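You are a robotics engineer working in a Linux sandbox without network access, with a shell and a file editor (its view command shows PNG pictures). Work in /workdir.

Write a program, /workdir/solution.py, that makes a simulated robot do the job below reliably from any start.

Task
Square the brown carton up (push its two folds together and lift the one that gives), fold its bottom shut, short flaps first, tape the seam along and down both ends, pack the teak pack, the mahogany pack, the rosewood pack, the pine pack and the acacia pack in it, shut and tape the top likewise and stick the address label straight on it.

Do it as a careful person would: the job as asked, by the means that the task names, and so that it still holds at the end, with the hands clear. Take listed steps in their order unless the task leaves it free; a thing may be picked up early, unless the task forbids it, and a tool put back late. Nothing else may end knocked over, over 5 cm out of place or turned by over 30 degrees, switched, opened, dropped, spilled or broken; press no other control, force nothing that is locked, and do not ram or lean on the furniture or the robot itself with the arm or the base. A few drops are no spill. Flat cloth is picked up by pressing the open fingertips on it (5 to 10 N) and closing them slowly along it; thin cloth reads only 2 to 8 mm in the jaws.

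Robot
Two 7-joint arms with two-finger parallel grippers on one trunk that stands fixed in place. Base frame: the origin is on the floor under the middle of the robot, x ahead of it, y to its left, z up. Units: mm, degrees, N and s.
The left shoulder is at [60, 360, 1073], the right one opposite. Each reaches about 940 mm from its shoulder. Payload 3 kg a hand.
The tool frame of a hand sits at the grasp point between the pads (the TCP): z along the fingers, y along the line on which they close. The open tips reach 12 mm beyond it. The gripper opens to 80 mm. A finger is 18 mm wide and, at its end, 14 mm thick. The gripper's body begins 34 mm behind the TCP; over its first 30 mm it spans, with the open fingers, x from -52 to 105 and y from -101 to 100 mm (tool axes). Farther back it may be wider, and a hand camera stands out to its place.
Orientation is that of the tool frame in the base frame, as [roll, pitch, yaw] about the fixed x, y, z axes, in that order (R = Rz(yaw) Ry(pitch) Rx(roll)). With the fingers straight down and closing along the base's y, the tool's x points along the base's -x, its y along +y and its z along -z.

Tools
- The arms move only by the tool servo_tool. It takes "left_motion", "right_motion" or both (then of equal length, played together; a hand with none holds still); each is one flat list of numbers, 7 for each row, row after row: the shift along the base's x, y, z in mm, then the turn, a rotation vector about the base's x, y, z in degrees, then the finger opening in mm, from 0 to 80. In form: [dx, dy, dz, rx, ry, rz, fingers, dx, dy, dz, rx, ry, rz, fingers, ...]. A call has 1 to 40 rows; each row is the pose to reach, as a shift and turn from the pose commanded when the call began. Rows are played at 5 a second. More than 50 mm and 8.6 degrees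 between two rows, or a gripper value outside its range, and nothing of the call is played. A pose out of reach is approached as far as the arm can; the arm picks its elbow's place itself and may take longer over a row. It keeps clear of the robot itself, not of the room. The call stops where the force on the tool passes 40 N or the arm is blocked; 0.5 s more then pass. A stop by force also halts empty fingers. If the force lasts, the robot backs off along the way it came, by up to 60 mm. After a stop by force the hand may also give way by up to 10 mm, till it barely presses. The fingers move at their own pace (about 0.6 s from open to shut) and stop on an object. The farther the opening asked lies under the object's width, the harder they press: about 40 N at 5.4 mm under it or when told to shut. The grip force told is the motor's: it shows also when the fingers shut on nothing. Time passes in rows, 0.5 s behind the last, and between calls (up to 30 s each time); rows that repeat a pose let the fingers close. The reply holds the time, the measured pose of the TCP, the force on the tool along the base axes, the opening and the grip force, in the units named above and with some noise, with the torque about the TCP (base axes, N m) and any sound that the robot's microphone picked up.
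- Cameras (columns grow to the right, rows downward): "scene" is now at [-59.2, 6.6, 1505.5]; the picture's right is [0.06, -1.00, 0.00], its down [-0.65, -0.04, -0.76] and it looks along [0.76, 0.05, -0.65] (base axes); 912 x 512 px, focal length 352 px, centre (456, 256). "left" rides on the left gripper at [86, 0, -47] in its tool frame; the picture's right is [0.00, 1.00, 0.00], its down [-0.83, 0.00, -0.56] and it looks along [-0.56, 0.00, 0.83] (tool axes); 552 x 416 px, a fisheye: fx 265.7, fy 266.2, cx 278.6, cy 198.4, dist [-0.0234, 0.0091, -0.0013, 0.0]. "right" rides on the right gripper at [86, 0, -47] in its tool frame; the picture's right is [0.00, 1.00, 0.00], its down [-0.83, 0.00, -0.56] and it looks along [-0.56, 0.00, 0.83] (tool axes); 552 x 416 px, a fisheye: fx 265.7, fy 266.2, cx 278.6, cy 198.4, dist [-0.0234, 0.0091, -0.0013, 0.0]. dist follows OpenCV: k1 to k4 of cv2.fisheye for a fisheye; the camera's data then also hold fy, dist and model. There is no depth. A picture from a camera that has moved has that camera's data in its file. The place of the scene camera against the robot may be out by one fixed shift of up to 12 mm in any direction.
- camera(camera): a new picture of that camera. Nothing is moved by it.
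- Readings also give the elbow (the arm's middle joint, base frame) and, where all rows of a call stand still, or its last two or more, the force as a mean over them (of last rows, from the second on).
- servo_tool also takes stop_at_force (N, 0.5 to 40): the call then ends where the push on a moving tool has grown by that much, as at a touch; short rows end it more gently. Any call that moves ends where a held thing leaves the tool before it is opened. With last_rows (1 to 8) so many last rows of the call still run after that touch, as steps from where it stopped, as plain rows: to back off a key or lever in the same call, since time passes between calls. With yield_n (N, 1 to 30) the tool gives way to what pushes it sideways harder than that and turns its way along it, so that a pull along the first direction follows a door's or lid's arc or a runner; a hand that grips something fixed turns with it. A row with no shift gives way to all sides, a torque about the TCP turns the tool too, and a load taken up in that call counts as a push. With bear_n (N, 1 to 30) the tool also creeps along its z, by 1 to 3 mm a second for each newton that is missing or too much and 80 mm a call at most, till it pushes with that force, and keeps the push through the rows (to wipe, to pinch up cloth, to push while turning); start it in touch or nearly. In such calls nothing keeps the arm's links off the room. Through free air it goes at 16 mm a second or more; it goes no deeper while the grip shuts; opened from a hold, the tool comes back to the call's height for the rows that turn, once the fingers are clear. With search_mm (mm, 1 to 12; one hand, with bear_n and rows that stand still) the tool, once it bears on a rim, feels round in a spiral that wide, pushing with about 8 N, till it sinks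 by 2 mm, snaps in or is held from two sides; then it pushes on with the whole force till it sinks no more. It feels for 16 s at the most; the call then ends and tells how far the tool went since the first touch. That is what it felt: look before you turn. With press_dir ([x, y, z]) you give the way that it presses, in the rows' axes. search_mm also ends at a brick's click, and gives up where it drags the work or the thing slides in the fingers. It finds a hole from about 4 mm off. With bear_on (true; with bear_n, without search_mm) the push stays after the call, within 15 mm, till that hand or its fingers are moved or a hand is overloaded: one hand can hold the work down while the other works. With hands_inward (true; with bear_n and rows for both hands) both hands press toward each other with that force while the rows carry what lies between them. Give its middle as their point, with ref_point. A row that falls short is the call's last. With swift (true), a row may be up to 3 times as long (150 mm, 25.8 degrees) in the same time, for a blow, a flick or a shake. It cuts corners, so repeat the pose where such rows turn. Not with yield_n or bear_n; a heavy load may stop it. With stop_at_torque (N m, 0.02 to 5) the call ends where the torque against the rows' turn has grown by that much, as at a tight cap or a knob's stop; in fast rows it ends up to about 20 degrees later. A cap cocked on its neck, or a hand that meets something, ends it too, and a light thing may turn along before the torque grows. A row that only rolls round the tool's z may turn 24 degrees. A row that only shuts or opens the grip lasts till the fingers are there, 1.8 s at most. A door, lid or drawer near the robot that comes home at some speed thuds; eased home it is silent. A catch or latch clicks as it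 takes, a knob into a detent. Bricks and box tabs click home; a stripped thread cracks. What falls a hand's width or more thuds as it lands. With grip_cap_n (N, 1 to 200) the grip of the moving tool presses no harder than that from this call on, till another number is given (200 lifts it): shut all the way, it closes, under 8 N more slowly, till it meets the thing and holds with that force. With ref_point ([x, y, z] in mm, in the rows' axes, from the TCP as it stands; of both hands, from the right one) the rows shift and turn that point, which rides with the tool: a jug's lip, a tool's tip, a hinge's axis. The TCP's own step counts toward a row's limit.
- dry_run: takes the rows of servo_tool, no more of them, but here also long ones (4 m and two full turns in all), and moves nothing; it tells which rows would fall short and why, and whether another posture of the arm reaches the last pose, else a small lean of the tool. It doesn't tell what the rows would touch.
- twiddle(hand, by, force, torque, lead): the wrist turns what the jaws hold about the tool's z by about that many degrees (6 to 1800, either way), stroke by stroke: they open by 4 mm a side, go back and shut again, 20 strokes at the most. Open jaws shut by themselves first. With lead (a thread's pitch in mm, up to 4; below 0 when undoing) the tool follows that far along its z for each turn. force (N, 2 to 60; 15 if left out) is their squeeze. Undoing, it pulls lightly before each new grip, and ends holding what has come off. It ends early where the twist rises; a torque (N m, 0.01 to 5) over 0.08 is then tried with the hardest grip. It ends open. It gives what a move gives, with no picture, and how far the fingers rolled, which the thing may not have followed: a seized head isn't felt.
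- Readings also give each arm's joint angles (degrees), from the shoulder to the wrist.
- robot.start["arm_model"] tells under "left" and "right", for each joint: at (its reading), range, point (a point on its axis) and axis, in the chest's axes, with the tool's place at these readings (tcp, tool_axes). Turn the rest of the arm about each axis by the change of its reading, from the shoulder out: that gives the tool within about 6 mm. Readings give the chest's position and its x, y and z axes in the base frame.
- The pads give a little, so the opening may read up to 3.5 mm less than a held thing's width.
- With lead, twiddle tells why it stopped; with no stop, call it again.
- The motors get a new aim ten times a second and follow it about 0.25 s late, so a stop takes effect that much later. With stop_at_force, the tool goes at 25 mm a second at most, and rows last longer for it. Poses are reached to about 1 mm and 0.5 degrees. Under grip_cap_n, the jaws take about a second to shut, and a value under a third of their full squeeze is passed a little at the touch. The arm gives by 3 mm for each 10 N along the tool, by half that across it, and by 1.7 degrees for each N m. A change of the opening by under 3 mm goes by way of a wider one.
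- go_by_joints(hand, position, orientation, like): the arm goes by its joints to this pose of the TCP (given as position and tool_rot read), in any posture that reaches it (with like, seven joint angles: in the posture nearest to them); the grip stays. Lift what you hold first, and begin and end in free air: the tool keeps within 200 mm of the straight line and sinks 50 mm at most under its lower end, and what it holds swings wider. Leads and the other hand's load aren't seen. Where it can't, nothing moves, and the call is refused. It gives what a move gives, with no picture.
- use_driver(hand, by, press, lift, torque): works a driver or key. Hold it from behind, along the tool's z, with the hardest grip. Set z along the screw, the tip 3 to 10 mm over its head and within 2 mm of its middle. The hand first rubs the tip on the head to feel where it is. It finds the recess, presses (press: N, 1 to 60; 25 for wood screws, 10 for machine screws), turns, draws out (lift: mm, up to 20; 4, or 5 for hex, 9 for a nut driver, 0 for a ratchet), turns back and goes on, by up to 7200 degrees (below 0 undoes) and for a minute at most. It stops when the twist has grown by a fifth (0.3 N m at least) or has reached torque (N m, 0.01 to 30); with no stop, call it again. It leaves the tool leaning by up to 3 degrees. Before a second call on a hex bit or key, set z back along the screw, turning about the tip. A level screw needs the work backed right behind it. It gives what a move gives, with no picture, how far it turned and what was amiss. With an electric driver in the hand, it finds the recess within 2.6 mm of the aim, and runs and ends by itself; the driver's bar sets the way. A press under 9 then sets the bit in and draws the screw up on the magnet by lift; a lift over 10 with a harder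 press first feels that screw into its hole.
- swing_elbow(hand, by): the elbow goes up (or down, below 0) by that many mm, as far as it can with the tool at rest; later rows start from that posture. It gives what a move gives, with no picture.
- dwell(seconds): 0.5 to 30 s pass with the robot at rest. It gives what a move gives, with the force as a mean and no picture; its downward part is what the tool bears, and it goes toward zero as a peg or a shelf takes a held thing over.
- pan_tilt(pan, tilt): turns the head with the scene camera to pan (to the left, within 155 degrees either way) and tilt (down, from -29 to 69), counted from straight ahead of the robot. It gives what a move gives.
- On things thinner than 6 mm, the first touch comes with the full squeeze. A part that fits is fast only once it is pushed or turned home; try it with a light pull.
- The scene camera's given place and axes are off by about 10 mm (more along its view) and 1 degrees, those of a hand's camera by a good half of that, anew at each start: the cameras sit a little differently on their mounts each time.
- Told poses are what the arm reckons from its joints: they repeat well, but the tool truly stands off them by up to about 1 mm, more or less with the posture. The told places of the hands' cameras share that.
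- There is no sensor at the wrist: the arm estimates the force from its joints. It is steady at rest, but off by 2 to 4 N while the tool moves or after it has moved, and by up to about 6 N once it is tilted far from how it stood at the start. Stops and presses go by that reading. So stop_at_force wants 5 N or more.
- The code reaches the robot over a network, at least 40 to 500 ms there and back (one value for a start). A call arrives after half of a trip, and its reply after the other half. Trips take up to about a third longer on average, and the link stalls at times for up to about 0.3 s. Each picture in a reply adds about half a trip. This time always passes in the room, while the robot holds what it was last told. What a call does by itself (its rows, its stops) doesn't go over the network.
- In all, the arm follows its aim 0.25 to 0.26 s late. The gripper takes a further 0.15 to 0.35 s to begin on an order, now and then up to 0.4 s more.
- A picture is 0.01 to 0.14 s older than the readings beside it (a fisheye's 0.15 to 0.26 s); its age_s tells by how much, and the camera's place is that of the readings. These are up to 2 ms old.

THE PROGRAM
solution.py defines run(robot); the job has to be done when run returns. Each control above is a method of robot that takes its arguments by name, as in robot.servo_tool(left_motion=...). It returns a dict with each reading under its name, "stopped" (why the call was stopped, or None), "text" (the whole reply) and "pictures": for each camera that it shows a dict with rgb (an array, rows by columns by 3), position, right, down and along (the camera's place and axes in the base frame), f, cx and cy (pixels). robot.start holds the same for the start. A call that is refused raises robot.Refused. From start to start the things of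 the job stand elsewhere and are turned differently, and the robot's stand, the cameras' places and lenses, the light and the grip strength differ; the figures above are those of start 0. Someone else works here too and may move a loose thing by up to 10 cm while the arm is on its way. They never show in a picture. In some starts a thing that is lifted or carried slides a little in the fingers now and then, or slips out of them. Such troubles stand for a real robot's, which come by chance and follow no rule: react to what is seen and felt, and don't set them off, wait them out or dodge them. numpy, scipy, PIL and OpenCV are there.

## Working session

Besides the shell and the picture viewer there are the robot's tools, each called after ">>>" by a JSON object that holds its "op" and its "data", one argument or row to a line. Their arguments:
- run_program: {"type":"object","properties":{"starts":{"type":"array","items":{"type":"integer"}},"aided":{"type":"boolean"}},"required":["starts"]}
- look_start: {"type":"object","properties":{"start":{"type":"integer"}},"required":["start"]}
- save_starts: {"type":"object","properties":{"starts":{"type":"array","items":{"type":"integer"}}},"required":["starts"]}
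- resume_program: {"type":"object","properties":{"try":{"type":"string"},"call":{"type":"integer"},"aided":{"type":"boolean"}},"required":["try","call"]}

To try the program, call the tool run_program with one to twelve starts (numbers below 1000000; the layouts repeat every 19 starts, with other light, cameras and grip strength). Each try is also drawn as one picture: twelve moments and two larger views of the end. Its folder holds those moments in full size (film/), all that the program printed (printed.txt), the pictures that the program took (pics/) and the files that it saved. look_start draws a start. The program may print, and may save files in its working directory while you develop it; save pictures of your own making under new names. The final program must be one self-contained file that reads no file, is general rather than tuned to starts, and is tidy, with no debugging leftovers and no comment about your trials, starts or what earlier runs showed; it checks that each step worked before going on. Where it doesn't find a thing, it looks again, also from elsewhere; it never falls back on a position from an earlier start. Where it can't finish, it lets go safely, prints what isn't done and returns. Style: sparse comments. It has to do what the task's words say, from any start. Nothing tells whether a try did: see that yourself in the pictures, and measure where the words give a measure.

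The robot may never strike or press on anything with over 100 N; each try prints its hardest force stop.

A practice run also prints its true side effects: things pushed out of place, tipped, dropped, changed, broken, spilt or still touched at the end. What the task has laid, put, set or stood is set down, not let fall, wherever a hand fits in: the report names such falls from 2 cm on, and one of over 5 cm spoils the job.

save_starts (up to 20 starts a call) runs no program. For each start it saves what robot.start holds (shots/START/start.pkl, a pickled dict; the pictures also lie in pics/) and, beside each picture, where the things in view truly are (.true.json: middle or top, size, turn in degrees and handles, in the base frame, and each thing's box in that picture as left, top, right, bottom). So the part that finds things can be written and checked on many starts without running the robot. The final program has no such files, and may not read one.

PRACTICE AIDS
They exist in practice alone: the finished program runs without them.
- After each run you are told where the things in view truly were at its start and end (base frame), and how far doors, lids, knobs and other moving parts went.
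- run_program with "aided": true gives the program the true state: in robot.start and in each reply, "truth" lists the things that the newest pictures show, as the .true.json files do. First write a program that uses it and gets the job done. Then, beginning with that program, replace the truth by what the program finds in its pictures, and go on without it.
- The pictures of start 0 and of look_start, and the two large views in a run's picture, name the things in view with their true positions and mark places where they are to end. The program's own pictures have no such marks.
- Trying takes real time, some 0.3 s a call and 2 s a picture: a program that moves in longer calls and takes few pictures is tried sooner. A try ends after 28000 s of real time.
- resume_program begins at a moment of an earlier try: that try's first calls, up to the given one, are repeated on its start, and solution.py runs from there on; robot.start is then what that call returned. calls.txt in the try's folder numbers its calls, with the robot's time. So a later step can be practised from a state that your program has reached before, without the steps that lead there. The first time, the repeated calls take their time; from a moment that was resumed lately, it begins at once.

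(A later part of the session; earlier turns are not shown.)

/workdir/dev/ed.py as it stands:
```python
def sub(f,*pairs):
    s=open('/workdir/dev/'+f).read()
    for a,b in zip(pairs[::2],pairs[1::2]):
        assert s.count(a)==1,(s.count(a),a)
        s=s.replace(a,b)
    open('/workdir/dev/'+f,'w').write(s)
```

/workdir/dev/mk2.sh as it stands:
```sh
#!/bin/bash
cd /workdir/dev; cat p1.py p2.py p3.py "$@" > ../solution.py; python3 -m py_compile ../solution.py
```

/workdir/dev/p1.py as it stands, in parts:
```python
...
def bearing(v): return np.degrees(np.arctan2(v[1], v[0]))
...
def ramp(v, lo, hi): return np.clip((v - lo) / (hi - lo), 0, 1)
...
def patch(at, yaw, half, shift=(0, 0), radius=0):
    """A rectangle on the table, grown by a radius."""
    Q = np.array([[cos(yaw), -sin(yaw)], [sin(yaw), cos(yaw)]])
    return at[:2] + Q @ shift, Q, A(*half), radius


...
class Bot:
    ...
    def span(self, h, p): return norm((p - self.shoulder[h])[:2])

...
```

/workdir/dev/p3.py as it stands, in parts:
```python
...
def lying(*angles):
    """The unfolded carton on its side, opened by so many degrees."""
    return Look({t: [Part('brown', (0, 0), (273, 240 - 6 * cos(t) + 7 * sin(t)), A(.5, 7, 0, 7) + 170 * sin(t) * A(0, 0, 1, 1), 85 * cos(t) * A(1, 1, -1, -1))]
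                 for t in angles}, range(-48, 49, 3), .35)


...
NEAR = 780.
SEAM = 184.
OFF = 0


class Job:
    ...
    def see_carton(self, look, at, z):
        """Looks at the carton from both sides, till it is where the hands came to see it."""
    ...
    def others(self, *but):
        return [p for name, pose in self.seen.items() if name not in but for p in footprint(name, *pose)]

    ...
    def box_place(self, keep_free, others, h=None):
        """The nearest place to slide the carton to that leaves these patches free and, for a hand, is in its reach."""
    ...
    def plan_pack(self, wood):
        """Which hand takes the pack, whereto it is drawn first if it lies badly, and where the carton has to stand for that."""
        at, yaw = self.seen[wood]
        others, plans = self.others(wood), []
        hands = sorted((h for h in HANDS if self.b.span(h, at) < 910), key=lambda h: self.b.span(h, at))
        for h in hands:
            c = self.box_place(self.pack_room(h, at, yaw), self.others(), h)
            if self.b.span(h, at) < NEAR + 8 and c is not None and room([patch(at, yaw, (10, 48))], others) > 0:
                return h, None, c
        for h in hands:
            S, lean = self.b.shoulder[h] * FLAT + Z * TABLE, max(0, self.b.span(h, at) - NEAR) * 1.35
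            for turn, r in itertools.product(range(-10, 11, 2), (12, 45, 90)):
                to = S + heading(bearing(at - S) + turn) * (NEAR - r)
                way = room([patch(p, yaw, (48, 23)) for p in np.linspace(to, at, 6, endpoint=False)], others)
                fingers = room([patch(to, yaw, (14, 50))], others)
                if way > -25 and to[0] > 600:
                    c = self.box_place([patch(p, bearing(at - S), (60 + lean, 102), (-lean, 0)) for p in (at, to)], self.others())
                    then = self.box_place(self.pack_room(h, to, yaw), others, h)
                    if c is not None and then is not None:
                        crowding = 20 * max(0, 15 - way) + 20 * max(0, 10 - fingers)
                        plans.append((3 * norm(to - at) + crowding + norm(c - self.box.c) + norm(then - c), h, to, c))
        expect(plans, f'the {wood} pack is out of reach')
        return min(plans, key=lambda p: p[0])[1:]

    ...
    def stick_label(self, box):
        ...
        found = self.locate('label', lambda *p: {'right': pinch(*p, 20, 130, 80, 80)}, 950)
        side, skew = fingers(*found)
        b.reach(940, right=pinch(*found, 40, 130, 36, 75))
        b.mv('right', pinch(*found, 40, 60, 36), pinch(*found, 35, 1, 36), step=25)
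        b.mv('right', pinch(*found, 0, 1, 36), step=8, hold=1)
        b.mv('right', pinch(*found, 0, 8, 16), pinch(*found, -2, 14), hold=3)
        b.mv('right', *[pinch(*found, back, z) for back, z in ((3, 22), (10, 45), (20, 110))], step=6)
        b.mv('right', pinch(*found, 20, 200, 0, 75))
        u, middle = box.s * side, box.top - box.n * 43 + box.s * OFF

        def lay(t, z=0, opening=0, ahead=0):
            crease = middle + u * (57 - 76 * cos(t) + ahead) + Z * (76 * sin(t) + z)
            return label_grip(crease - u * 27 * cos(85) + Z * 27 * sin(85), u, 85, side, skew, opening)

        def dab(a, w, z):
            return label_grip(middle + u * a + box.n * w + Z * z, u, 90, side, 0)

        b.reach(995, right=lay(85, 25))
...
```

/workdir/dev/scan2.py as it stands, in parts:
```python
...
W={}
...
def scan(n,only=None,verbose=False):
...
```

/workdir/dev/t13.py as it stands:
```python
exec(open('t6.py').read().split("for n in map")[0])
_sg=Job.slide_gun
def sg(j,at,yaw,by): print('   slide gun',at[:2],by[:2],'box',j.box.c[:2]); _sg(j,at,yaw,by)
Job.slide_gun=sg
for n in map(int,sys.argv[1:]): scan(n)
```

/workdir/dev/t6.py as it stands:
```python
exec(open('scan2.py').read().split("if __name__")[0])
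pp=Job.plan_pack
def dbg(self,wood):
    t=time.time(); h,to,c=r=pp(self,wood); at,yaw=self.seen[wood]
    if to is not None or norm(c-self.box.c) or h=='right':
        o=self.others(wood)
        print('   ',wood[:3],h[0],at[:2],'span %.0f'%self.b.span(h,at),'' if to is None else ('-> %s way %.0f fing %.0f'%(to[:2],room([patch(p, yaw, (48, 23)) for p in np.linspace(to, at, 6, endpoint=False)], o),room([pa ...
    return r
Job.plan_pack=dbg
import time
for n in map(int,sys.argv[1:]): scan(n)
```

```bash
cd /workdir/dev; python3 - <<'E'
from ed import sub
sub('p3.py',"SEAM = 184.\nOFF = 0\n","SEAM = 184.\n",
"        u, middle = box.s * side, box.top - box.n * 43 + box.s * OFF\n",
"        u, middle = box.s * side, box.top - box.n * 43 + box.s * 40 * ramp(b.span('right', box.c), 710, 755)\n",
"""c = self.box_place([patch(p, bearing(at - S), (60 + lean, 102), (-lean, 0)) for p in (at, to)], self.others())""",
"""c = self.box_place([patch(p, bearing(at - S), (60 + back, wide), (-back, 0))
                                        for p in (at, to) for back, wide in ((lean / 4, 102), (lean, 80))], self.others())""")
E
python3 t13.py 13 10 11 | cut -c1-200; cat > t14.py <<'E'
exec(open('scan2.py').read().split("if __name__")[0])
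scan(7); m=W['m']
for name,i0,i1 in W['spans'][1:3]:
    for t,q in m.trace[i0:i1:6]: print(name[:6],round(t),q['left'],q['right'])
E
python3 t14.py | tail -32
```

```text
   slide gun [ 744. -163.] [-4. 44.] box [675. 120.]
    mah l [929. 425.] span 871 -> [826. 417.] way 17 fing 16  0.2s
    pin l [942. 312.] span 883 -> [828. 345.] way 200 fing 199 box [675. 120.]->[675. 100.] 0.3s
    pin l [942. 312.] span 883 -> [828. 345.] way 200 fing 199  0.3s
   slide gun [ 740. -119.] [  4. -44.] box [675.  70.]
L13 t=1396 place [675.  70.]
  tape the top's seam and one end 92s {'left': (1, 'q7')} 
   slide gun [ 807. -302.] [ 4. 22.] box [675.  10.]
    mah l [859. 233.] span 809 -> [818. 239.] way 59 fing 63  0.1s
    ros l [889. 369.] span 829 -> [828. 368.] way 155 fing 168  0.0s
    pin r [882. -46.] span 880 -> [ 795. -137.] way 26 fing 25 box [675.  10.]->[675. 160.] 0.2s
    pin r [882. -46.] span 880 -> [ 795. -137.] way 26 fing 25  0.1s
    pin r [ 795. -137.] span 768  box [675. 160.]->[645. 100.] 0.0s
    pin r [ 795. -137.] span 768   0.0s
L10 t=1431 place [675. -20.]

   slide gun [ 749. -463.] [15. 29.] box [675. -70.]
    tea l [910. 169.] span 871 -> [815. 218.] way 24 fing 38  0.0s
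    ros l [745. 131.] span 722 -> [765. 151.] way 135 fing 110 box [675. -70.]->[ 645. -120.] 0.3s
    ros l [745. 131.] span 722 -> [765. 151.] way 135 fing 110  0.3s
    ros l [765. 151.] span 735  box [ 645. -120.]->[ 645. -100.] 0.0s
    pin r [ 914. -123.] span 886 -> [ 807. -181.] way 136 fing 170 box [ 645. -100.]->[645.  60.] 0.1s
    pin r [ 914. -123.] span 886 -> [ 807. -181.] way 136 fing 170  0.1s
    pin r [ 807. -181.] span 768   0.0s
    aca l [879. 298.] span 821 -> [826. 302.] way 617 fing 616  0.1s
   slide gun [ 764. -434.] [-15. -29.] box [675. -20.]
L11 t=1492 place [675. -20.]
  tape the bottom's seam and one end 107s {'right': (4, 'q4')} 
  tape the bottom's other end 75s {'right': (4, 'q4')} 
square 57 [ -6.  -1.  12. 118.   5.  60. -59.] [ 27.  12.   2. 102.   3.  62. -35.]
square 62 [ -7.  11.  10. 128.   4.  39. -69.] [25. 51. -1. 62. 14. 67. -2.]
square 68 [ -7.  12.  10. 128.   4.  38. -69.] [25. 54. -1. 63. 15. 62. -3.]
square 69 [ -7.  12.  10. 128.   4.  38. -69.] [24. 56. -1. 64. 15. 60. -5.]
square 70 [ -7.  12.  10. 128.   4.  38. -69.] [23. 59. -1. 63. 15. 58. -7.]
square 73 [ -5.  32.   8. 126.   1.  20. -68.] [23. 59. -1. 63. 15. 58. -7.]
square 75 [ -4.  35.   8. 125.   1.  19. -67.] [23. 59. -1. 63. 15. 58. -6.]
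square 77 [ -6.  34.  12. 124.   3.  19. -69.] [22. 56.  1. 64. 17. 61. -8.]
square 78 [ -9.  34.  17. 123.   7.  18. -71.] [20. 54.  2. 64. 19. 64. -9.]
square 79 [-25.  40.  35. 123.  16.  12. -84.] [ 18.  52.   4.  63.  21.  66. -10.]
square 80 [-40.  52.  50. 123.  19.   7. -95.] [18. 52.  5. 63. 22. 67. -9.]
square 82 [ -47.   62.   55.  122.   18.    5. -102.] [21. 52.  4. 63. 21. 66. -7.]
square 83 [ -54.   57.   58.  127.   18.    8. -103.] [27. 53.  0. 62. 15. 65. -0.]
square 85 [ -64.   49.   64.  132.   19.   14. -101.] [28. 53. -0. 61. 14. 65.  1.]
square 86 [ -77.   42.   73.  136.   20.   22. -100.] [28. 53. -0. 61. 14. 65.  1.]
square 88 [ -87.   38.   80.  136.   21.   29. -100.] [28. 53. -0. 61. 14. 65.  1.]
square 89 [ -87.   38.   80.  136.   21.   29. -100.] [31. 56. -0. 58. 13. 64.  4.]
square 90 [ -87.   38.   80.  136.   21.   29. -100.] [33. 60.  0. 55. 13. 63.  7.]
square 107 [ -87.   38.   80.  136.   21.   29. -100.] [30. 55. -0. 59. 13. 65.  4.]
square 109 [ -87.   38.   80.  136.   21.   29. -100.] [27. 52. -1. 61. 14. 66.  0.]
square 110 [ -87.   38.   80.  136.   21.   29. -100.] [30. 54. -0. 58. 13. 67.  4.]
square 113 [-87.  29.  84. 135.  21.  32. -92.] [29. 41. -0. 66. 11. 71. -3.]
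stand  121 [-98.   1. 106. 119.   8.  54. -52.] [ 24.  12.   1. 104.   9.  59. -38.]
stand  123 [-91.  18. 100. 137.  27.  17. -37.] [ 14.  19.   4. 103.  47.  51. -45.]
stand  124 [-78.  69.  93. 142.  36. -18. -41.] [  4.  34.  10.  93.  77.  62. -47.]
stand  129 [-69.  84.  59. 128. -71. -32.  60.] [  7.  53.   2.  79.  97.  80. -43.]
stand  131 [-63.  92.  58. 123. -68. -33.  52.] [  9.  57.   4.  78.  99.  77. -47.]
stand  133 [-64.  83.  65. 130. -50. -29.  54.] [ 11.  51.   3.  79.  96.  73. -31.]
stand  134 [-65.  84.  78. 118. -29.  13.  76.] [15. 43. -3. 85. 87. 65. 17.]
stand  136 [-50.  85.  74.  93. -15.  46.  91.] [15. 47. -6. 86. 81. 68. 51.]
stand  137 [-50.  86.  73.  93. -15.  45.  90.] [15. 49. -6. 85. 82. 68. 50.]
stand  140 [-56.  79.  79.  95. -12.  52.  94.] [12. 38. -8. 90. 77. 74. 55.]
```

```bash
cd /workdir/dev; cat > x2.py <<'E'
_steps = Job.steps
Job.steps = lambda j: _steps(j)[:1] + [('see', lambda: None if j.see_carton(lying(*range(2, 24, 2)), j.carton, 960) else None)]
E
./mk2.sh dbg.py x2.py
```

```text
(no output)
```

>>> {"op": "run_program", "data": {
  "starts": [304,305,307,308,309,311,312,315,316,318,319,320],
  "aided": true
}}

```text
start 304: the program ran to its end; ended at 34 s after 27 calls; force stops 0; side effects: none; picture: runs/061_start304/film.png
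truly, at the start (base frame, mm): teak pack middle [670.0, 475.0, 754.0], turned -128.0 degrees; brown carton inside top [681.0, 104.0, 828.0], turned -101.0 degrees; mahogany pack middle [655.0, 333.0, 754.0], turned -122.0 degrees; rosewood pack middle [792.0, 330.0, 754.0], turned -28.0 degrees; pine pack middle [915.0, 256.0, 754.0], turned -137.0 degrees; acacia pack middle [804.0, 466.0, 754.0], turned 158.0 degrees; address label middle [842.0, -448.0, 815.0], turned -98.0 degrees; brown carton back bottom flap middle [600.0, -54.0, 752.0], turned to 0.0 degrees (shut 90.0, open 0.0); brown carton back wall middle [693.0, -72.0, 752.0], turned to 178.0 degrees (shut 90.0, open 0.0); brown carton front bottom flap middle [632.0, 113.0, 742.0], turned to 0.0 degrees (shut 90.0, open 0.0); brown carton left bottom flap middle [643.0, 147.0, 749.0], turned to 0.0 degrees (shut 90.0, open 0.0); brown carton back top flap middle [785.0, -89.0, 752.0], turned to 0.0 degrees (shut 90.0, open 0.0); brown carton left wall middle [731.0, 130.0, 749.0], turned to 2.0 degrees (shut 90.0, open 0.0); red tape gun middle [739.0, -276.0, 769.0], turned -7.0 degrees
truly, at the end (base frame, mm): teak pack middle [670.0, 475.0, 754.0], turned -128.0 degrees; brown carton inside top [681.0, 104.0, 828.0], turned -101.0 degrees; mahogany pack middle [655.0, 333.0, 754.0], turned -122.0 degrees; rosewood pack middle [792.0, 330.0, 754.0], turned -28.0 degrees; pine pack middle [915.0, 256.0, 754.0], turned -137.0 degrees; acacia pack middle [804.0, 466.0, 754.0], turned 158.0 degrees; address label middle [842.0, -448.0, 815.0], turned -98.0 degrees; brown carton left bottom flap middle [643.0, 147.0, 749.0], turned to 0.0 degrees (shut 90.0, open 0.0); brown carton back bottom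 flap middle [600.0, -54.0, 752.0], turned to 0.0 degrees (shut 90.0, open 0.0); brown carton front bottom flap middle [632.0, 113.0, 742.0], turned to 0.0 degrees (shut 90.0, open 0.0); brown carton back wall middle [693.0, -72.0, 752.0], turned to 178.0 degrees (shut 90.0, open 0.0); brown carton left wall middle [731.0, 130.0, 749.0], turned to 2.0 degrees (shut 90.0, open 0.0); red tape gun middle [739.0, -276.0, 769.0], turned -7.0 degrees; brown carton back top flap middle [785.0, -89.0, 752.0], turned to 0.0 degrees (shut 90.0, open 0.0); brown carton left top flap middle [819.0, 113.0, 749.0], turned to 0.0 degrees (shut 90.0, open 0.0); brown carton front top flap middle [817.0, 78.0, 742.0], turned to 0.0 degrees (shut 90.0, open 0.0)
truly, parts that move: brown carton back bottom flap turns from 90 (shut) to 0 (open) degrees: 0 at the start, 0 to 0 on the way, 0 at the end; brown carton back wall turns from 90 (shut) to 0 (open) degrees: 178 at the start, 178 to 178 on the way, 178 at the end; brown carton front bottom flap turns from 90 (shut) to 0 (open) degrees: 0 at the start, 0 to 0 on the way, 0 at the end; brown carton left bottom flap turns from 90 (shut) to 0 (open) degrees: 0 at the start, 0 to 0 on the way, 0 at the end; brown carton back top flap turns from 90 (shut) to 0 (open) degrees: 0 at the start, 0 to 0 on the way, 0 at the end; brown carton left wall turns from 90 (shut) to 0 (open) degrees: 2 at the start, 2 to 2 on the way, 2 at the end; brown carton left top flap turns from 90 (shut) to 0 (open) degrees: 0 at the start, 0 to 0 on the way, 0 at the end; brown carton right wall turns from 90 (shut) to 0 (open) degrees: 2 at the start, 2 to 2 on the way, 2 at the end
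The carton is packed, taped and labelled.

start 305: the program ran to its end; ended at 50 s after 27 calls; force stops 0; side effects: none; picture: runs/061_start305/film.png
truly, at the start (base frame, mm): brown carton middle [659.0, 211.0, 742.0], turned -75.0 degrees; teak pack middle [600.0, 557.0, 754.0], turned -100.0 degrees; brown carton inside top [616.0, 199.0, 828.0], turned -75.0 degrees; mahogany pack middle [616.0, 440.0, 754.0], turned 13.0 degrees; rosewood pack middle [752.0, 439.0, 754.0], turned -128.0 degrees; pine pack middle [943.0, 470.0, 754.0], turned -6.0 degrees; acacia pack middle [826.0, 591.0, 754.0], turned -131.0 degrees; address label middle [768.0, -362.0, 815.0], turned -61.0 degrees; brown carton back bottom flap middle [611.0, 23.0, 752.0], turned to 0.0 degrees (shut 90.0, open 0.0); brown carton right bottom flap middle [624.0, -10.0, 745.0], turned to -0.0 degrees (shut 90.0, open 0.0); brown carton back wall middle [702.0, 46.0, 752.0], turned to 178.0 degrees (shut 90.0, open 0.0); brown carton front bottom flap middle [569.0, 187.0, 742.0], turned to 0.0 degrees (shut 90.0, open 0.0); brown carton left bottom flap middle [563.0, 222.0, 749.0], turned to 0.0 degrees (shut 90.0, open 0.0); brown carton back top flap middle [793.0, 70.0, 752.0], turned to 0.0 degrees (shut 90.0, open 0.0); brown carton left wall middle [650.0, 245.0, 749.0], turned to 2.0 degrees (shut 90.0, open 0.0)
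truly, at the end (base frame, mm): brown carton middle [659.0, 211.0, 742.0], turned -75.0 degrees; teak pack middle [600.0, 557.0, 754.0], turned -100.0 degrees; brown carton inside top [616.0, 199.0, 828.0], turned -75.0 degrees; mahogany pack middle [616.0, 440.0, 754.0], turned 13.0 degrees; rosewood pack middle [752.0, 439.0, 754.0], turned -128.0 degrees; pine pack middle [943.0, 470.0, 754.0], turned -6.0 degrees; acacia pack middle [826.0, 591.0, 754.0], turned -131.0 degrees; address label middle [768.0, -362.0, 815.0], turned -61.0 degrees; brown carton back bottom flap middle [611.0, 23.0, 752.0], turned to 0.0 degrees (shut 90.0, open 0.0); brown carton right bottom flap middle [624.0, -10.0, 745.0], turned to -0.0 degrees (shut 90.0, open 0.0); brown carton left wall middle [650.0, 245.0, 749.0], turned to 2.0 degrees (shut 90.0, open 0.0); brown carton left bottom flap middle [563.0, 222.0, 749.0], turned to 0.0 degrees (shut 90.0, open 0.0); brown carton back wall middle [702.0, 46.0, 752.0], turned to 178.0 degrees (shut 90.0, open 0.0); brown carton front bottom flap middle [569.0, 187.0, 742.0], turned to 0.0 degrees (shut 90.0, open 0.0); brown carton left top flap middle [737.0, 267.0, 749.0], turned to 0.0 degrees (shut 90.0, open 0.0); brown carton front top flap middle [750.0, 234.0, 742.0], turned to 0.0 degrees (shut 90.0, open 0.0)
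truly, parts that move: brown carton back bottom flap turns from 90 (shut) to 0 (open) degrees: 0 at the start, 0 to 0 on the way, 0 at the end; brown carton right bottom flap turns from 90 (shut) to 0 (open) degrees: -0 at the start, -0 to -0 on the way, -0 at the end; brown carton back wall turns from 90 (shut) to 0 (open) degrees: 178 at the start, 178 to 178 on the way, 178 at the end; brown carton front bottom flap turns from 90 (shut) to 0 (open) degrees: 0 at the start, 0 to 0 on the way, 0 at the end; brown carton left bottom flap turns from 90 (shut) to 0 (open) degrees: 0 at the start, 0 to 0 on the way, 0 at the end; brown carton back top flap turns from 90 (shut) to 0 (open) degrees: 0 at the start, 0 to 0 on the way, 0 at the end; brown carton left wall turns from 90 (shut) to 0 (open) degrees: 2 at the start, 2 to 2 on the way, 2 at the end; brown carton left top flap turns from 90 (shut) to 0 (open) degrees: 0 at the start, 0 to 0 on the way, 0 at the end
The carton is packed, taped and labelled.

start 307: the program ran to its end; ended at 33 s after 27 calls; force stops 0; side effects: none; picture: runs/061_start307/film.png
truly, at the start (base frame, mm): brown carton middle [722.0, 107.0, 742.0], turned -94.0 degrees; teak pack middle [639.0, 352.0, 754.0], turned -6.0 degrees; brown carton inside top [678.0, 110.0, 828.0], turned -94.0 degrees; mahogany pack middle [659.0, 476.0, 754.0], turned -8.0 degrees; rosewood pack middle [923.0, 191.0, 754.0], turned -125.0 degrees; pine pack middle [894.0, 432.0, 754.0], turned 85.0 degrees; acacia pack middle [755.0, 384.0, 754.0], turned 93.0 degrees; address label middle [638.0, -445.0, 815.0], turned -101.0 degrees; brown carton back bottom flap middle [616.0, -55.0, 752.0], turned to 0.0 degrees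 (shut 90.0, open 0.0); brown carton back wall middle [710.0, -62.0, 752.0], turned to 178.0 degrees (shut 90.0, open 0.0); brown carton back top flap middle [803.0, -69.0, 752.0], turned to 0.0 degrees (shut 90.0, open 0.0); red tape gun middle [767.0, -266.0, 769.0], turned 7.0 degrees; brown carton left bottom flap middle [635.0, 149.0, 749.0], turned to 0.0 degrees (shut 90.0, open 0.0); brown carton front bottom flap middle [629.0, 114.0, 742.0], turned to 0.0 degrees (shut 90.0, open 0.0); brown carton left wall middle [725.0, 142.0, 749.0], turned to 2.0 degrees (shut 90.0, open 0.0); brown carton front top flap middle [816.0, 100.0, 742.0], turned to 0.0 degrees (shut 90.0, open 0.0)
truly, at the end (base frame, mm): teak pack middle [639.0, 352.0, 754.0], turned -6.0 degrees; brown carton inside top [678.0, 110.0, 828.0], turned -94.0 degrees; mahogany pack middle [659.0, 476.0, 754.0], turned -8.0 degrees; rosewood pack middle [923.0, 191.0, 754.0], turned -125.0 degrees; pine pack middle [894.0, 432.0, 754.0], turned 85.0 degrees; acacia pack middle [755.0, 384.0, 754.0], turned 93.0 degrees; address label middle [638.0, -445.0, 815.0], turned -101.0 degrees; brown carton left bottom flap middle [635.0, 149.0, 749.0], turned to 0.0 degrees (shut 90.0, open 0.0); brown carton back bottom flap middle [616.0, -55.0, 752.0], turned to 0.0 degrees (shut 90.0, open 0.0); brown carton front bottom flap middle [629.0, 114.0, 742.0], turned to 0.0 degrees (shut 90.0, open 0.0); brown carton left wall middle [725.0, 142.0, 749.0], turned to 2.0 degrees (shut 90.0, open 0.0); brown carton back wall middle [710.0, -62.0, 752.0], turned to 178.0 degrees (shut 90.0, open 0.0); red tape gun middle [767.0, -266.0, 769.0], turned 7.0 degrees; brown carton back top flap middle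 [803.0, -69.0, 752.0], turned to 0.0 degrees (shut 90.0, open 0.0); brown carton left top flap middle [815.0, 135.0, 749.0], turned to 0.0 degrees (shut 90.0, open 0.0); brown carton front top flap middle [816.0, 100.0, 742.0], turned to 0.0 degrees (shut 90.0, open 0.0)
truly, parts that move: brown carton back bottom flap turns from 90 (shut) to 0 (open) degrees: 0 at the start, 0 to 0 on the way, 0 at the end; brown carton back wall turns from 90 (shut) to 0 (open) degrees: 178 at the start, 178 to 178 on the way, 178 at the end; brown carton back top flap turns from 90 (shut) to 0 (open) degrees: 0 at the start, 0 to 0 on the way, 0 at the end; brown carton left bottom flap turns from 90 (shut) to 0 (open) degrees: 0 at the start, 0 to 0 on the way, 0 at the end; brown carton front bottom flap turns from 90 (shut) to 0 (open) degrees: 0 at the start, 0 to 0 on the way, 0 at the end; brown carton left wall turns from 90 (shut) to 0 (open) degrees: 2 at the start, 2 to 2 on the way, 2 at the end; brown carton front top flap turns from 90 (shut) to 0 (open) degrees: 0 at the start, 0 to 0 on the way, 0 at the end; brown carton left top flap turns from 90 (shut) to 0 (open) degrees: 0 at the start, 0 to 0 on the way, 0 at the end
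The carton is packed, taped and labelled.

start 308: the program ran to its end; ended at 38 s after 27 calls; force stops 0; side effects: none; picture: runs/061_start308/film.png
truly, at the start (base frame, mm): teak pack middle [635.0, 435.0, 754.0], turned -131.0 degrees; brown carton inside top [676.0, 36.0, 828.0], turned -106.0 degrees; mahogany pack middle [619.0, 256.0, 754.0], turned 59.0 degrees; rosewood pack middle [776.0, 222.0, 754.0], turned 5.0 degrees; pine pack middle [868.0, 345.0, 754.0], turned 70.0 degrees; acacia pack middle [741.0, 386.0, 754.0], turned 91.0 degrees; address label middle [762.0, -547.0, 815.0], turned -122.0 degrees; brown carton back bottom flap middle [581.0, -113.0, 752.0], turned to 0.0 degrees (shut 90.0, open 0.0); brown carton back wall middle [671.0, -140.0, 752.0], turned to 178.0 degrees (shut 90.0, open 0.0); brown carton front bottom flap middle [629.0, 50.0, 742.0], turned to 0.0 degrees (shut 90.0, open 0.0); brown carton left bottom flap middle [643.0, 82.0, 749.0], turned to 0.0 degrees (shut 90.0, open 0.0); brown carton back top flap middle [761.0, -166.0, 752.0], turned to 0.0 degrees (shut 90.0, open 0.0); brown carton left wall middle [729.0, 57.0, 749.0], turned to 2.0 degrees (shut 90.0, open 0.0); brown carton front top flap middle [809.0, -3.0, 742.0], turned to 0.0 degrees (shut 90.0, open 0.0); brown carton left top flap middle [815.0, 31.0, 749.0], turned to 0.0 degrees (shut 90.0, open 0.0)
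truly, at the end (base frame, mm): teak pack middle [635.0, 435.0, 754.0], turned -131.0 degrees; brown carton inside top [676.0, 36.0, 828.0], turned -106.0 degrees; mahogany pack middle [619.0, 256.0, 754.0], turned 59.0 degrees; rosewood pack middle [776.0, 222.0, 754.0], turned 5.0 degrees; pine pack middle [868.0, 345.0, 754.0], turned 70.0 degrees; acacia pack middle [741.0, 386.0, 754.0], turned 91.0 degrees; address label middle [762.0, -547.0, 815.0], turned -122.0 degrees; brown carton left bottom flap middle [643.0, 82.0, 749.0], turned to 0.0 degrees (shut 90.0, open 0.0); brown carton front bottom flap middle [629.0, 50.0, 742.0], turned to 0.0 degrees (shut 90.0, open 0.0); brown carton back wall middle [671.0, -140.0, 752.0], turned to 178.0 degrees (shut 90.0, open 0.0); brown carton back bottom flap middle [581.0, -113.0, 752.0], turned to 0.0 degrees (shut 90.0, open 0.0); brown carton left wall middle [729.0, 57.0, 749.0], turned to 2.0 degrees (shut 90.0, open 0.0); brown carton back top flap middle [761.0, -166.0, 752.0], turned to 0.0 degrees (shut 90.0, open 0.0); brown carton left top flap middle [815.0, 31.0, 749.0], turned to 0.0 degrees (shut 90.0, open 0.0); red tape gun middle [814.0, -336.0, 769.0], turned 2.0 degrees; brown carton front top flap middle [809.0, -3.0, 742.0], turned to 0.0 degrees (shut 90.0, open 0.0)
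truly, parts that move: brown carton back bottom flap turns from 90 (shut) to 0 (open) degrees: 0 at the start, 0 to 0 on the way, 0 at the end; brown carton back wall turns from 90 (shut) to 0 (open) degrees: 178 at the start, 178 to 178 on the way, 178 at the end; brown carton front bottom flap turns from 90 (shut) to 0 (open) degrees: 0 at the start, 0 to 0 on the way, 0 at the end; brown carton left bottom flap turns from 90 (shut) to 0 (open) degrees: 0 at the start, 0 to 0 on the way, 0 at the end; brown carton back top flap turns from 90 (shut) to 0 (open) degrees: 0 at the start, 0 to 0 on the way, 0 at the end; brown carton left wall turns from 90 (shut) to 0 (open) degrees: 2 at the start, 2 to 2 on the way, 2 at the end; brown carton front top flap turns from 90 (shut) to 0 (open) degrees: 0 at the start, 0 to 0 on the way, 0 at the end; brown carton left top flap turns from 90 (shut) to 0 (open) degrees: 0 at the start, 0 to 0 on the way, 0 at the end
The carton is packed, taped and labelled.

start 309: the program ran to its end; ended at 34 s after 28 calls; force stops 0; side effects: none; picture: runs/061_start309/film.png
truly, at the start (base frame, mm): brown carton middle [730.0, 65.0, 742.0], turned -90.0 degrees; teak pack middle [605.0, 280.0, 754.0], turned -86.0 degrees; brown carton inside top [685.0, 65.0, 828.0], turned -90.0 degrees; mahogany pack middle [594.0, 399.0, 754.0], turned 38.0 degrees; rosewood pack middle [734.0, 265.0, 754.0], turned 15.0 degrees; pine pack middle [894.0, 352.0, 754.0], turned -127.0 degrees; acacia pack middle [697.0, 413.0, 754.0], turned -74.0 degrees; address label middle [725.0, -465.0, 815.0], turned -90.0 degrees; brown carton back bottom flap middle [636.0, -105.0, 752.0], turned to 0.0 degrees (shut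 90.0, open 0.0); brown carton back wall middle [730.0, -105.0, 752.0], turned to 178.0 degrees (shut 90.0, open 0.0); red tape gun middle [744.0, -313.0, 769.0], turned 5.0 degrees; brown carton back top flap middle [824.0, -105.0, 752.0], turned to 0.0 degrees (shut 90.0, open 0.0); brown carton front bottom flap middle [636.0, 65.0, 742.0], turned to 0.0 degrees (shut 90.0, open 0.0); brown carton left bottom flap middle [640.0, 100.0, 749.0], turned to 0.0 degrees (shut 90.0, open 0.0); brown carton left wall middle [730.0, 100.0, 749.0], turned to 2.0 degrees (shut 90.0, open 0.0); brown carton front top flap middle [824.0, 65.0, 742.0], turned to 0.0 degrees (shut 90.0, open 0.0)
truly, at the end (base frame, mm): teak pack middle [605.0, 280.0, 754.0], turned -86.0 degrees; brown carton inside top [685.0, 65.0, 828.0], turned -90.0 degrees; mahogany pack middle [594.0, 399.0, 754.0], turned 38.0 degrees; rosewood pack middle [734.0, 265.0, 754.0], turned 15.0 degrees; pine pack middle [894.0, 352.0, 754.0], turned -127.0 degrees; acacia pack middle [697.0, 413.0, 754.0], turned -74.0 degrees; address label middle [725.0, -465.0, 815.0], turned -90.0 degrees; brown carton left bottom flap middle [640.0, 100.0, 749.0], turned to 0.0 degrees (shut 90.0, open 0.0); brown carton back bottom flap middle [636.0, -105.0, 752.0], turned to 0.0 degrees (shut 90.0, open 0.0); brown carton left wall middle [730.0, 100.0, 749.0], turned to 2.0 degrees (shut 90.0, open 0.0); brown carton front bottom flap middle [636.0, 65.0, 742.0], turned to 0.0 degrees (shut 90.0, open 0.0); brown carton back wall middle [730.0, -105.0, 752.0], turned to 178.0 degrees (shut 90.0, open 0.0); red tape gun middle [744.0, -313.0, 769.0], turned 5.0 degrees; brown carton left top flap middle [820.0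, 100.0, 749.0], turned to 0.0 degrees (shut 90.0, open 0.0); brown carton back top flap middle [824.0, -105.0, 752.0], turned to 0.0 degrees (shut 90.0, open 0.0); brown carton front top flap middle [824.0, 65.0, 742.0], turned to 0.0 degrees (shut 90.0, open 0.0)
truly, parts that move: brown carton back bottom flap turns from 90 (shut) to 0 (open) degrees: 0 at the start, 0 to 0 on the way, 0 at the end; brown carton back wall turns from 90 (shut) to 0 (open) degrees: 178 at the start, 178 to 178 on the way, 178 at the end; brown carton back top flap turns from 90 (shut) to 0 (open) degrees: 0 at the start, 0 to 0 on the way, 0 at the end; brown carton front bottom flap turns from 90 (shut) to 0 (open) degrees: 0 at the start, 0 to 0 on the way, 0 at the end; brown carton left bottom flap turns from 90 (shut) to 0 (open) degrees: 0 at the start, 0 to 0 on the way, 0 at the end; brown carton left wall turns from 90 (shut) to 0 (open) degrees: 2 at the start, 2 to 2 on the way, 2 at the end; brown carton front top flap turns from 90 (shut) to 0 (open) degrees: 0 at the start, 0 to 0 on the way, 0 at the end; brown carton left top flap turns from 90 (shut) to 0 (open) degrees: 0 at the start, 0 to 0 on the way, 0 at the end
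The carton is packed, taped and labelled.

start 311: the program ran to its end; ended at 45 s after 28 calls; force stops 0; side effects: none; picture: runs/061_start311/film.png
truly, at the start (base frame, mm): brown carton middle [670.0, 198.0, 742.0], turned -69.0 degrees; teak pack middle [601.0, 392.0, 754.0], turned 168.0 degrees; brown carton inside top [628.0, 182.0, 828.0], turned -69.0 degrees; mahogany pack middle [785.0, 446.0, 754.0], turned -104.0 degrees; rosewood pack middle [922.0, 576.0, 754.0], turned 91.0 degrees; pine pack middle [898.0, 431.0, 754.0], turned 161.0 degrees; acacia pack middle [760.0, 574.0, 754.0], turned -173.0 degrees; address label middle [803.0, -354.0, 815.0], turned -91.0 degrees; brown carton back bottom flap middle [642.0, 6.0, 752.0], turned to 0.0 degrees (shut 90.0, open 0.0); brown carton right bottom flap middle [658.0, -26.0, 745.0], turned to -0.0 degrees (shut 90.0, open 0.0); brown carton back wall middle [730.0, 39.0, 752.0], turned to 178.0 degrees (shut 90.0, open 0.0); brown carton front bottom flap middle [582.0, 165.0, 742.0], turned to 0.0 degrees (shut 90.0, open 0.0); brown carton back top flap middle [818.0, 72.0, 752.0], turned to 0.0 degrees (shut 90.0, open 0.0); brown carton left bottom flap middle [574.0, 199.0, 749.0], turned to 0.0 degrees (shut 90.0, open 0.0); brown carton left wall middle [658.0, 231.0, 749.0], turned to 2.0 degrees (shut 90.0, open 0.0); red tape gun middle [764.0, -197.0, 769.0], turned -3.0 degrees
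truly, at the end (base frame, mm): brown carton middle [670.0, 198.0, 742.0], turned -69.0 degrees; teak pack middle [601.0, 392.0, 754.0], turned 168.0 degrees; brown carton inside top [628.0, 182.0, 828.0], turned -69.0 degrees; mahogany pack middle [785.0, 446.0, 754.0], turned -104.0 degrees; rosewood pack middle [922.0, 576.0, 754.0], turned 91.0 degrees; pine pack middle [898.0, 431.0, 754.0], turned 161.0 degrees; acacia pack middle [760.0, 574.0, 754.0], turned -173.0 degrees; address label middle [803.0, -354.0, 815.0], turned -91.0 degrees; brown carton back bottom flap middle [642.0, 6.0, 752.0], turned to 0.0 degrees (shut 90.0, open 0.0); brown carton left wall middle [658.0, 231.0, 749.0], turned to 2.0 degrees (shut 90.0, open 0.0); brown carton right bottom flap middle [658.0, -26.0, 745.0], turned to -0.0 degrees (shut 90.0, open 0.0); brown carton left bottom flap middle [574.0, 199.0, 749.0], turned to 0.0 degrees (shut 90.0, open 0.0); brown carton left top flap middle [742.0, 263.0, 749.0], turned to 0.0 degrees (shut 90.0, open 0.0); brown carton back wall middle [730.0, 39.0, 752.0], turned to 178.0 degrees (shut 90.0, open 0.0); brown carton front bottom flap middle [582.0, 165.0, 742.0], turned to 0.0 degrees (shut 90.0, open 0.0); brown carton front top flap middle [758.0, 231.0, 742.0], turned to 0.0 degrees (shut 90.0, open 0.0)
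truly, parts that move: brown carton back bottom flap turns from 90 (shut) to 0 (open) degrees: 0 at the start, 0 to 0 on the way, 0 at the end; brown carton right bottom flap turns from 90 (shut) to 0 (open) degrees: -0 at the start, -0 to -0 on the way, -0 at the end; brown carton back wall turns from 90 (shut) to 0 (open) degrees: 178 at the start, 178 to 178 on the way, 178 at the end; brown carton front bottom flap turns from 90 (shut) to 0 (open) degrees: 0 at the start, 0 to 0 on the way, 0 at the end; brown carton back top flap turns from 90 (shut) to 0 (open) degrees: 0 at the start, 0 to 0 on the way, 0 at the end; brown carton left bottom flap turns from 90 (shut) to 0 (open) degrees: 0 at the start, 0 to 0 on the way, 0 at the end; brown carton left wall turns from 90 (shut) to 0 (open) degrees: 2 at the start, 2 to 2 on the way, 2 at the end; brown carton left top flap turns from 90 (shut) to 0 (open) degrees: 0 at the start, 0 to 0 on the way, 0 at the end
The carton is packed, taped and labelled.

start 312: the program ran to its end; ended at 39 s after 28 calls; force stops 0; side effects: none; picture: runs/061_start312/film.png
truly, at the start (base frame, mm): brown carton middle [675.0, 90.0, 742.0], turned -89.0 degrees; teak pack middle [782.0, 499.0, 754.0], turned -179.0 degrees; brown carton inside top [630.0, 90.0, 828.0], turned -89.0 degrees; mahogany pack middle [911.0, 298.0, 754.0], turned 170.0 degrees; rosewood pack middle [922.0, 152.0, 754.0], turned -118.0 degrees; pine pack middle [615.0, 455.0, 754.0], turned 81.0 degrees; acacia pack middle [727.0, 353.0, 754.0], turned 146.0 degrees; address label middle [691.0, -468.0, 815.0], turned -64.0 degrees; brown carton back bottom flap middle [584.0, -81.0, 752.0], turned to 0.0 degrees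 (shut 90.0, open 0.0); brown carton right bottom flap middle [589.0, -116.0, 745.0], turned to -0.0 degrees (shut 90.0, open 0.0); brown carton left bottom flap middle [584.0, 124.0, 749.0], turned to 0.0 degrees (shut 90.0, open 0.0); brown carton front bottom flap middle [581.0, 89.0, 742.0], turned to 0.0 degrees (shut 90.0, open 0.0); brown carton back wall middle [678.0, -79.0, 752.0], turned to 178.0 degrees (shut 90.0, open 0.0); brown carton left wall middle [674.0, 126.0, 749.0], turned to 2.0 degrees (shut 90.0, open 0.0)
truly, at the end (base frame, mm): teak pack middle [782.0, 499.0, 754.0], turned -179.0 degrees; brown carton inside top [630.0, 90.0, 828.0], turned -89.0 degrees; mahogany pack middle [911.0, 298.0, 754.0], turned 170.0 degrees; rosewood pack middle [922.0, 152.0, 754.0], turned -118.0 degrees; pine pack middle [615.0, 455.0, 754.0], turned 81.0 degrees; acacia pack middle [727.0, 353.0, 754.0], turned 146.0 degrees; address label middle [691.0, -468.0, 815.0], turned -64.0 degrees; brown carton left bottom flap middle [584.0, 124.0, 749.0], turned to 0.0 degrees (shut 90.0, open 0.0); brown carton right bottom flap middle [589.0, -116.0, 745.0], turned to -0.0 degrees (shut 90.0, open 0.0); brown carton back bottom flap middle [584.0, -81.0, 752.0], turned to 0.0 degrees (shut 90.0, open 0.0); brown carton left wall middle [674.0, 126.0, 749.0], turned to 2.0 degrees (shut 90.0, open 0.0); brown carton front bottom flap middle [581.0, 89.0, 742.0], turned to 0.0 degrees (shut 90.0, open 0.0); brown carton back wall middle [678.0, -79.0, 752.0], turned to 178.0 degrees (shut 90.0, open 0.0); brown carton left top flap middle [764.0, 127.0, 749.0], turned to 0.0 degrees (shut 90.0, open 0.0); brown carton back top flap middle [772.0, -78.0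, 752.0], turned to 0.0 degrees (shut 90.0, open 0.0); brown carton front top flap middle [769.0, 92.0, 742.0], turned to 0.0 degrees (shut 90.0, open 0.0)
truly, parts that move: brown carton back bottom flap turns from 90 (shut) to 0 (open) degrees: 0 at the start, 0 to 0 on the way, 0 at the end; brown carton right bottom flap turns from 90 (shut) to 0 (open) degrees: -0 at the start, -0 to -0 on the way, -0 at the end; brown carton left bottom flap turns from 90 (shut) to 0 (open) degrees: 0 at the start, 0 to 0 on the way, 0 at the end; brown carton front bottom flap turns from 90 (shut) to 0 (open) degrees: 0 at the start, 0 to 0 on the way, 0 at the end; brown carton back wall turns from 90 (shut) to 0 (open) degrees: 178 at the start, 178 to 178 on the way, 178 at the end; brown carton left wall turns from 90 (shut) to 0 (open) degrees: 2 at the start, 2 to 2 on the way, 2 at the end; brown carton left top flap turns from 90 (shut) to 0 (open) degrees: 0 at the start, 0 to 0 on the way, 0 at the end; brown carton back top flap turns from 90 (shut) to 0 (open) degrees: 0 at the start, 0 to 0 on the way, 0 at the end
The carton is packed, taped and labelled.

start 315: the program ran to its end; ended at 44 s after 28 calls; force stops 0; side effects: none; picture: runs/061_start315/film.png
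truly, at the start (base frame, mm): teak pack middle [910.0, 169.0, 754.0], turned -152.0 degrees; brown carton inside top [677.0, -80.0, 828.0], turned -110.0 degrees; mahogany pack middle [682.0, 279.0, 754.0], turned -151.0 degrees; rosewood pack middle [745.0, 131.0, 754.0], turned 154.0 degrees; pine pack middle [914.0, -123.0, 754.0], turned -96.0 degrees; acacia pack middle [879.0, 298.0, 754.0], turned -28.0 degrees; address label middle [661.0, -645.0, 815.0], turned -74.0 degrees; brown carton back bottom flap middle [572.0, -223.0, 752.0], turned to 0.0 degrees (shut 90.0, open 0.0); brown carton right bottom flap middle [563.0, -257.0, 745.0], turned to -0.0 degrees (shut 90.0, open 0.0); brown carton back wall middle [660.0, -255.0, 752.0], turned to 178.0 degrees (shut 90.0, open 0.0); brown carton front bottom flap middle [631.0, -63.0, 742.0], turned to 0.0 degrees (shut 90.0, open 0.0); brown carton left bottom flap middle [647.0, -32.0, 749.0], turned to 0.0 degrees (shut 90.0, open 0.0); brown carton back top flap middle [748.0, -288.0, 752.0], turned to 0.0 degrees (shut 90.0, open 0.0); brown carton left wall middle [731.0, -63.0, 749.0], turned to 2.0 degrees (shut 90.0, open 0.0); brown carton front top flap middle [807.0, -128.0, 742.0], turned to 0.0 degrees (shut 90.0, open 0.0); brown carton left top flap middle [815.0, -94.0, 749.0], turned to 0.0 degrees (shut 90.0, open 0.0)
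truly, at the end (base frame, mm): teak pack middle [910.0, 169.0, 754.0], turned -152.0 degrees; brown carton inside top [677.0, -80.0, 828.0], turned -110.0 degrees; mahogany pack middle [682.0, 279.0, 754.0], turned -151.0 degrees; rosewood pack middle [745.0, 131.0, 754.0], turned 154.0 degrees; pine pack middle [914.0, -123.0, 754.0], turned -96.0 degrees; acacia pack middle [879.0, 298.0, 754.0], turned -28.0 degrees; address label middle [661.0, -645.0, 815.0], turned -74.0 degrees; brown carton left bottom flap middle [647.0, -32.0, 749.0], turned to 0.0 degrees (shut 90.0, open 0.0); brown carton front bottom flap middle [631.0, -63.0, 742.0], turned to 0.0 degrees (shut 90.0, open 0.0); brown carton back wall middle [660.0, -255.0, 752.0], turned to 178.0 degrees (shut 90.0, open 0.0); brown carton right bottom flap middle [563.0, -257.0, 745.0], turned to -0.0 degrees (shut 90.0, open 0.0); brown carton back bottom flap middle [572.0, -223.0, 752.0], turned to 0.0 degrees (shut 90.0, open 0.0); brown carton left wall middle [731.0, -63.0, 749.0], turned to 2.0 degrees (shut 90.0, open 0.0); brown carton back top flap middle [748.0, -288.0, 752.0], turned to 0.0 degrees (shut 90.0, open 0.0); red tape gun middle [749.0, -463.0, 769.0], turned 2.0 degrees; brown carton left top flap middle [815.0, -94.0, 749.0], turned to 0.0 degrees (shut 90.0, open 0.0)
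truly, parts that move: brown carton back bottom flap turns from 90 (shut) to 0 (open) degrees: 0 at the start, 0 to 0 on the way, 0 at the end; brown carton right bottom flap turns from 90 (shut) to 0 (open) degrees: -0 at the start, -0 to -0 on the way, -0 at the end; brown carton back wall turns from 90 (shut) to 0 (open) degrees: 178 at the start, 178 to 178 on the way, 178 at the end; brown carton front bottom flap turns from 90 (shut) to 0 (open) degrees: 0 at the start, 0 to 0 on the way, 0 at the end; brown carton left bottom flap turns from 90 (shut) to 0 (open) degrees: 0 at the start, 0 to 0 on the way, 0 at the end; brown carton back top flap turns from 90 (shut) to 0 (open) degrees: 0 at the start, 0 to 0 on the way, 0 at the end; brown carton left wall turns from 90 (shut) to 0 (open) degrees: 2 at the start, 2 to 2 on the way, 2 at the end; brown carton front top flap turns from 90 (shut) to 0 (open) degrees: 0 at the start, 0 to 0 on the way, 0 at the end
The carton is packed, taped and labelled.

start 316: the program ran to its end; ended at 42 s after 28 calls; force stops 0; side effects: none; picture: runs/061_start316/film.png
truly, at the start (base frame, mm): brown carton middle [679.0, 92.0, 742.0], turned -92.0 degrees; teak pack middle [598.0, 352.0, 754.0], turned 39.0 degrees; brown carton inside top [634.0, 93.0, 828.0], turned -92.0 degrees; mahogany pack middle [794.0, 278.0, 754.0], turned -109.0 degrees; rosewood pack middle [913.0, 333.0, 754.0], turned 4.0 degrees; pine pack middle [878.0, 498.0, 754.0], turned 132.0 degrees; acacia pack middle [626.0, 533.0, 754.0], turned -96.0 degrees; address label middle [746.0, -459.0, 815.0], turned -83.0 degrees; brown carton back wall middle [674.0, -78.0, 752.0], turned to 178.0 degrees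 (shut 90.0, open 0.0); brown carton back bottom flap middle [580.0, -75.0, 752.0], turned to 0.0 degrees (shut 90.0, open 0.0); brown carton back top flap middle [768.0, -81.0, 752.0], turned to 0.0 degrees (shut 90.0, open 0.0); red tape gun middle [810.0, -288.0, 769.0], turned -5.0 degrees; brown carton front bottom flap middle [585.0, 94.0, 742.0], turned to 0.0 degrees (shut 90.0, open 0.0); brown carton left wall middle [680.0, 127.0, 749.0], turned to 2.0 degrees (shut 90.0, open 0.0); brown carton front top flap middle [773.0, 89.0, 742.0], turned to 0.0 degrees (shut 90.0, open 0.0); brown carton left bottom flap middle [590.0, 129.0, 749.0], turned to 0.0 degrees (shut 90.0, open 0.0)
truly, at the end (base frame, mm): teak pack middle [598.0, 352.0, 754.0], turned 39.0 degrees; brown carton inside top [634.0, 93.0, 828.0], turned -92.0 degrees; mahogany pack middle [794.0, 278.0, 754.0], turned -109.0 degrees; rosewood pack middle [913.0, 333.0, 754.0], turned 4.0 degrees; pine pack middle [878.0, 498.0, 754.0], turned 132.0 degrees; acacia pack middle [626.0, 533.0, 754.0], turned -96.0 degrees; address label middle [746.0, -459.0, 815.0], turned -83.0 degrees; brown carton left bottom flap middle [590.0, 129.0, 749.0], turned to 0.0 degrees (shut 90.0, open 0.0); brown carton back bottom flap middle [580.0, -75.0, 752.0], turned to 0.0 degrees (shut 90.0, open 0.0); brown carton left wall middle [680.0, 127.0, 749.0], turned to 2.0 degrees (shut 90.0, open 0.0); brown carton front bottom flap middle [585.0, 94.0, 742.0], turned to 0.0 degrees (shut 90.0, open 0.0); brown carton back wall middle [674.0, -78.0, 752.0], turned to 178.0 degrees (shut 90.0, open 0.0); brown carton left top flap middle [770.0, 124.0, 749.0], turned to 0.0 degrees (shut 90.0, open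 0.0); brown carton back top flap middle [768.0, -81.0, 752.0], turned to 0.0 degrees (shut 90.0, open 0.0); brown carton front top flap middle [773.0, 89.0, 742.0], turned to 0.0 degrees (shut 90.0, open 0.0); red tape gun middle [810.0, -288.0, 769.0], turned -5.0 degrees
truly, parts that move: brown carton back wall turns from 90 (shut) to 0 (open) degrees: 178 at the start, 178 to 178 on the way, 178 at the end; brown carton back bottom flap turns from 90 (shut) to 0 (open) degrees: 0 at the start, 0 to 0 on the way, 0 at the end; brown carton back top flap turns from 90 (shut) to 0 (open) degrees: 0 at the start, 0 to 0 on the way, 0 at the end; brown carton front bottom flap turns from 90 (shut) to 0 (open) degrees: 0 at the start, 0 to 0 on the way, 0 at the end; brown carton left wall turns from 90 (shut) to 0 (open) degrees: 2 at the start, 2 to 2 on the way, 2 at the end; brown carton front top flap turns from 90 (shut) to 0 (open) degrees: 0 at the start, 0 to 0 on the way, 0 at the end; brown carton left bottom flap turns from 90 (shut) to 0 (open) degrees: 0 at the start, 0 to 0 on the way, 0 at the end; brown carton left top flap turns from 90 (shut) to 0 (open) degrees: 0 at the start, 0 to 0 on the way, 0 at the end
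The carton is packed, taped and labelled.

start 318: the program ran to its end; ended at 36 s after 28 calls; force stops 0; side effects: none; picture: runs/061_start318/film.png
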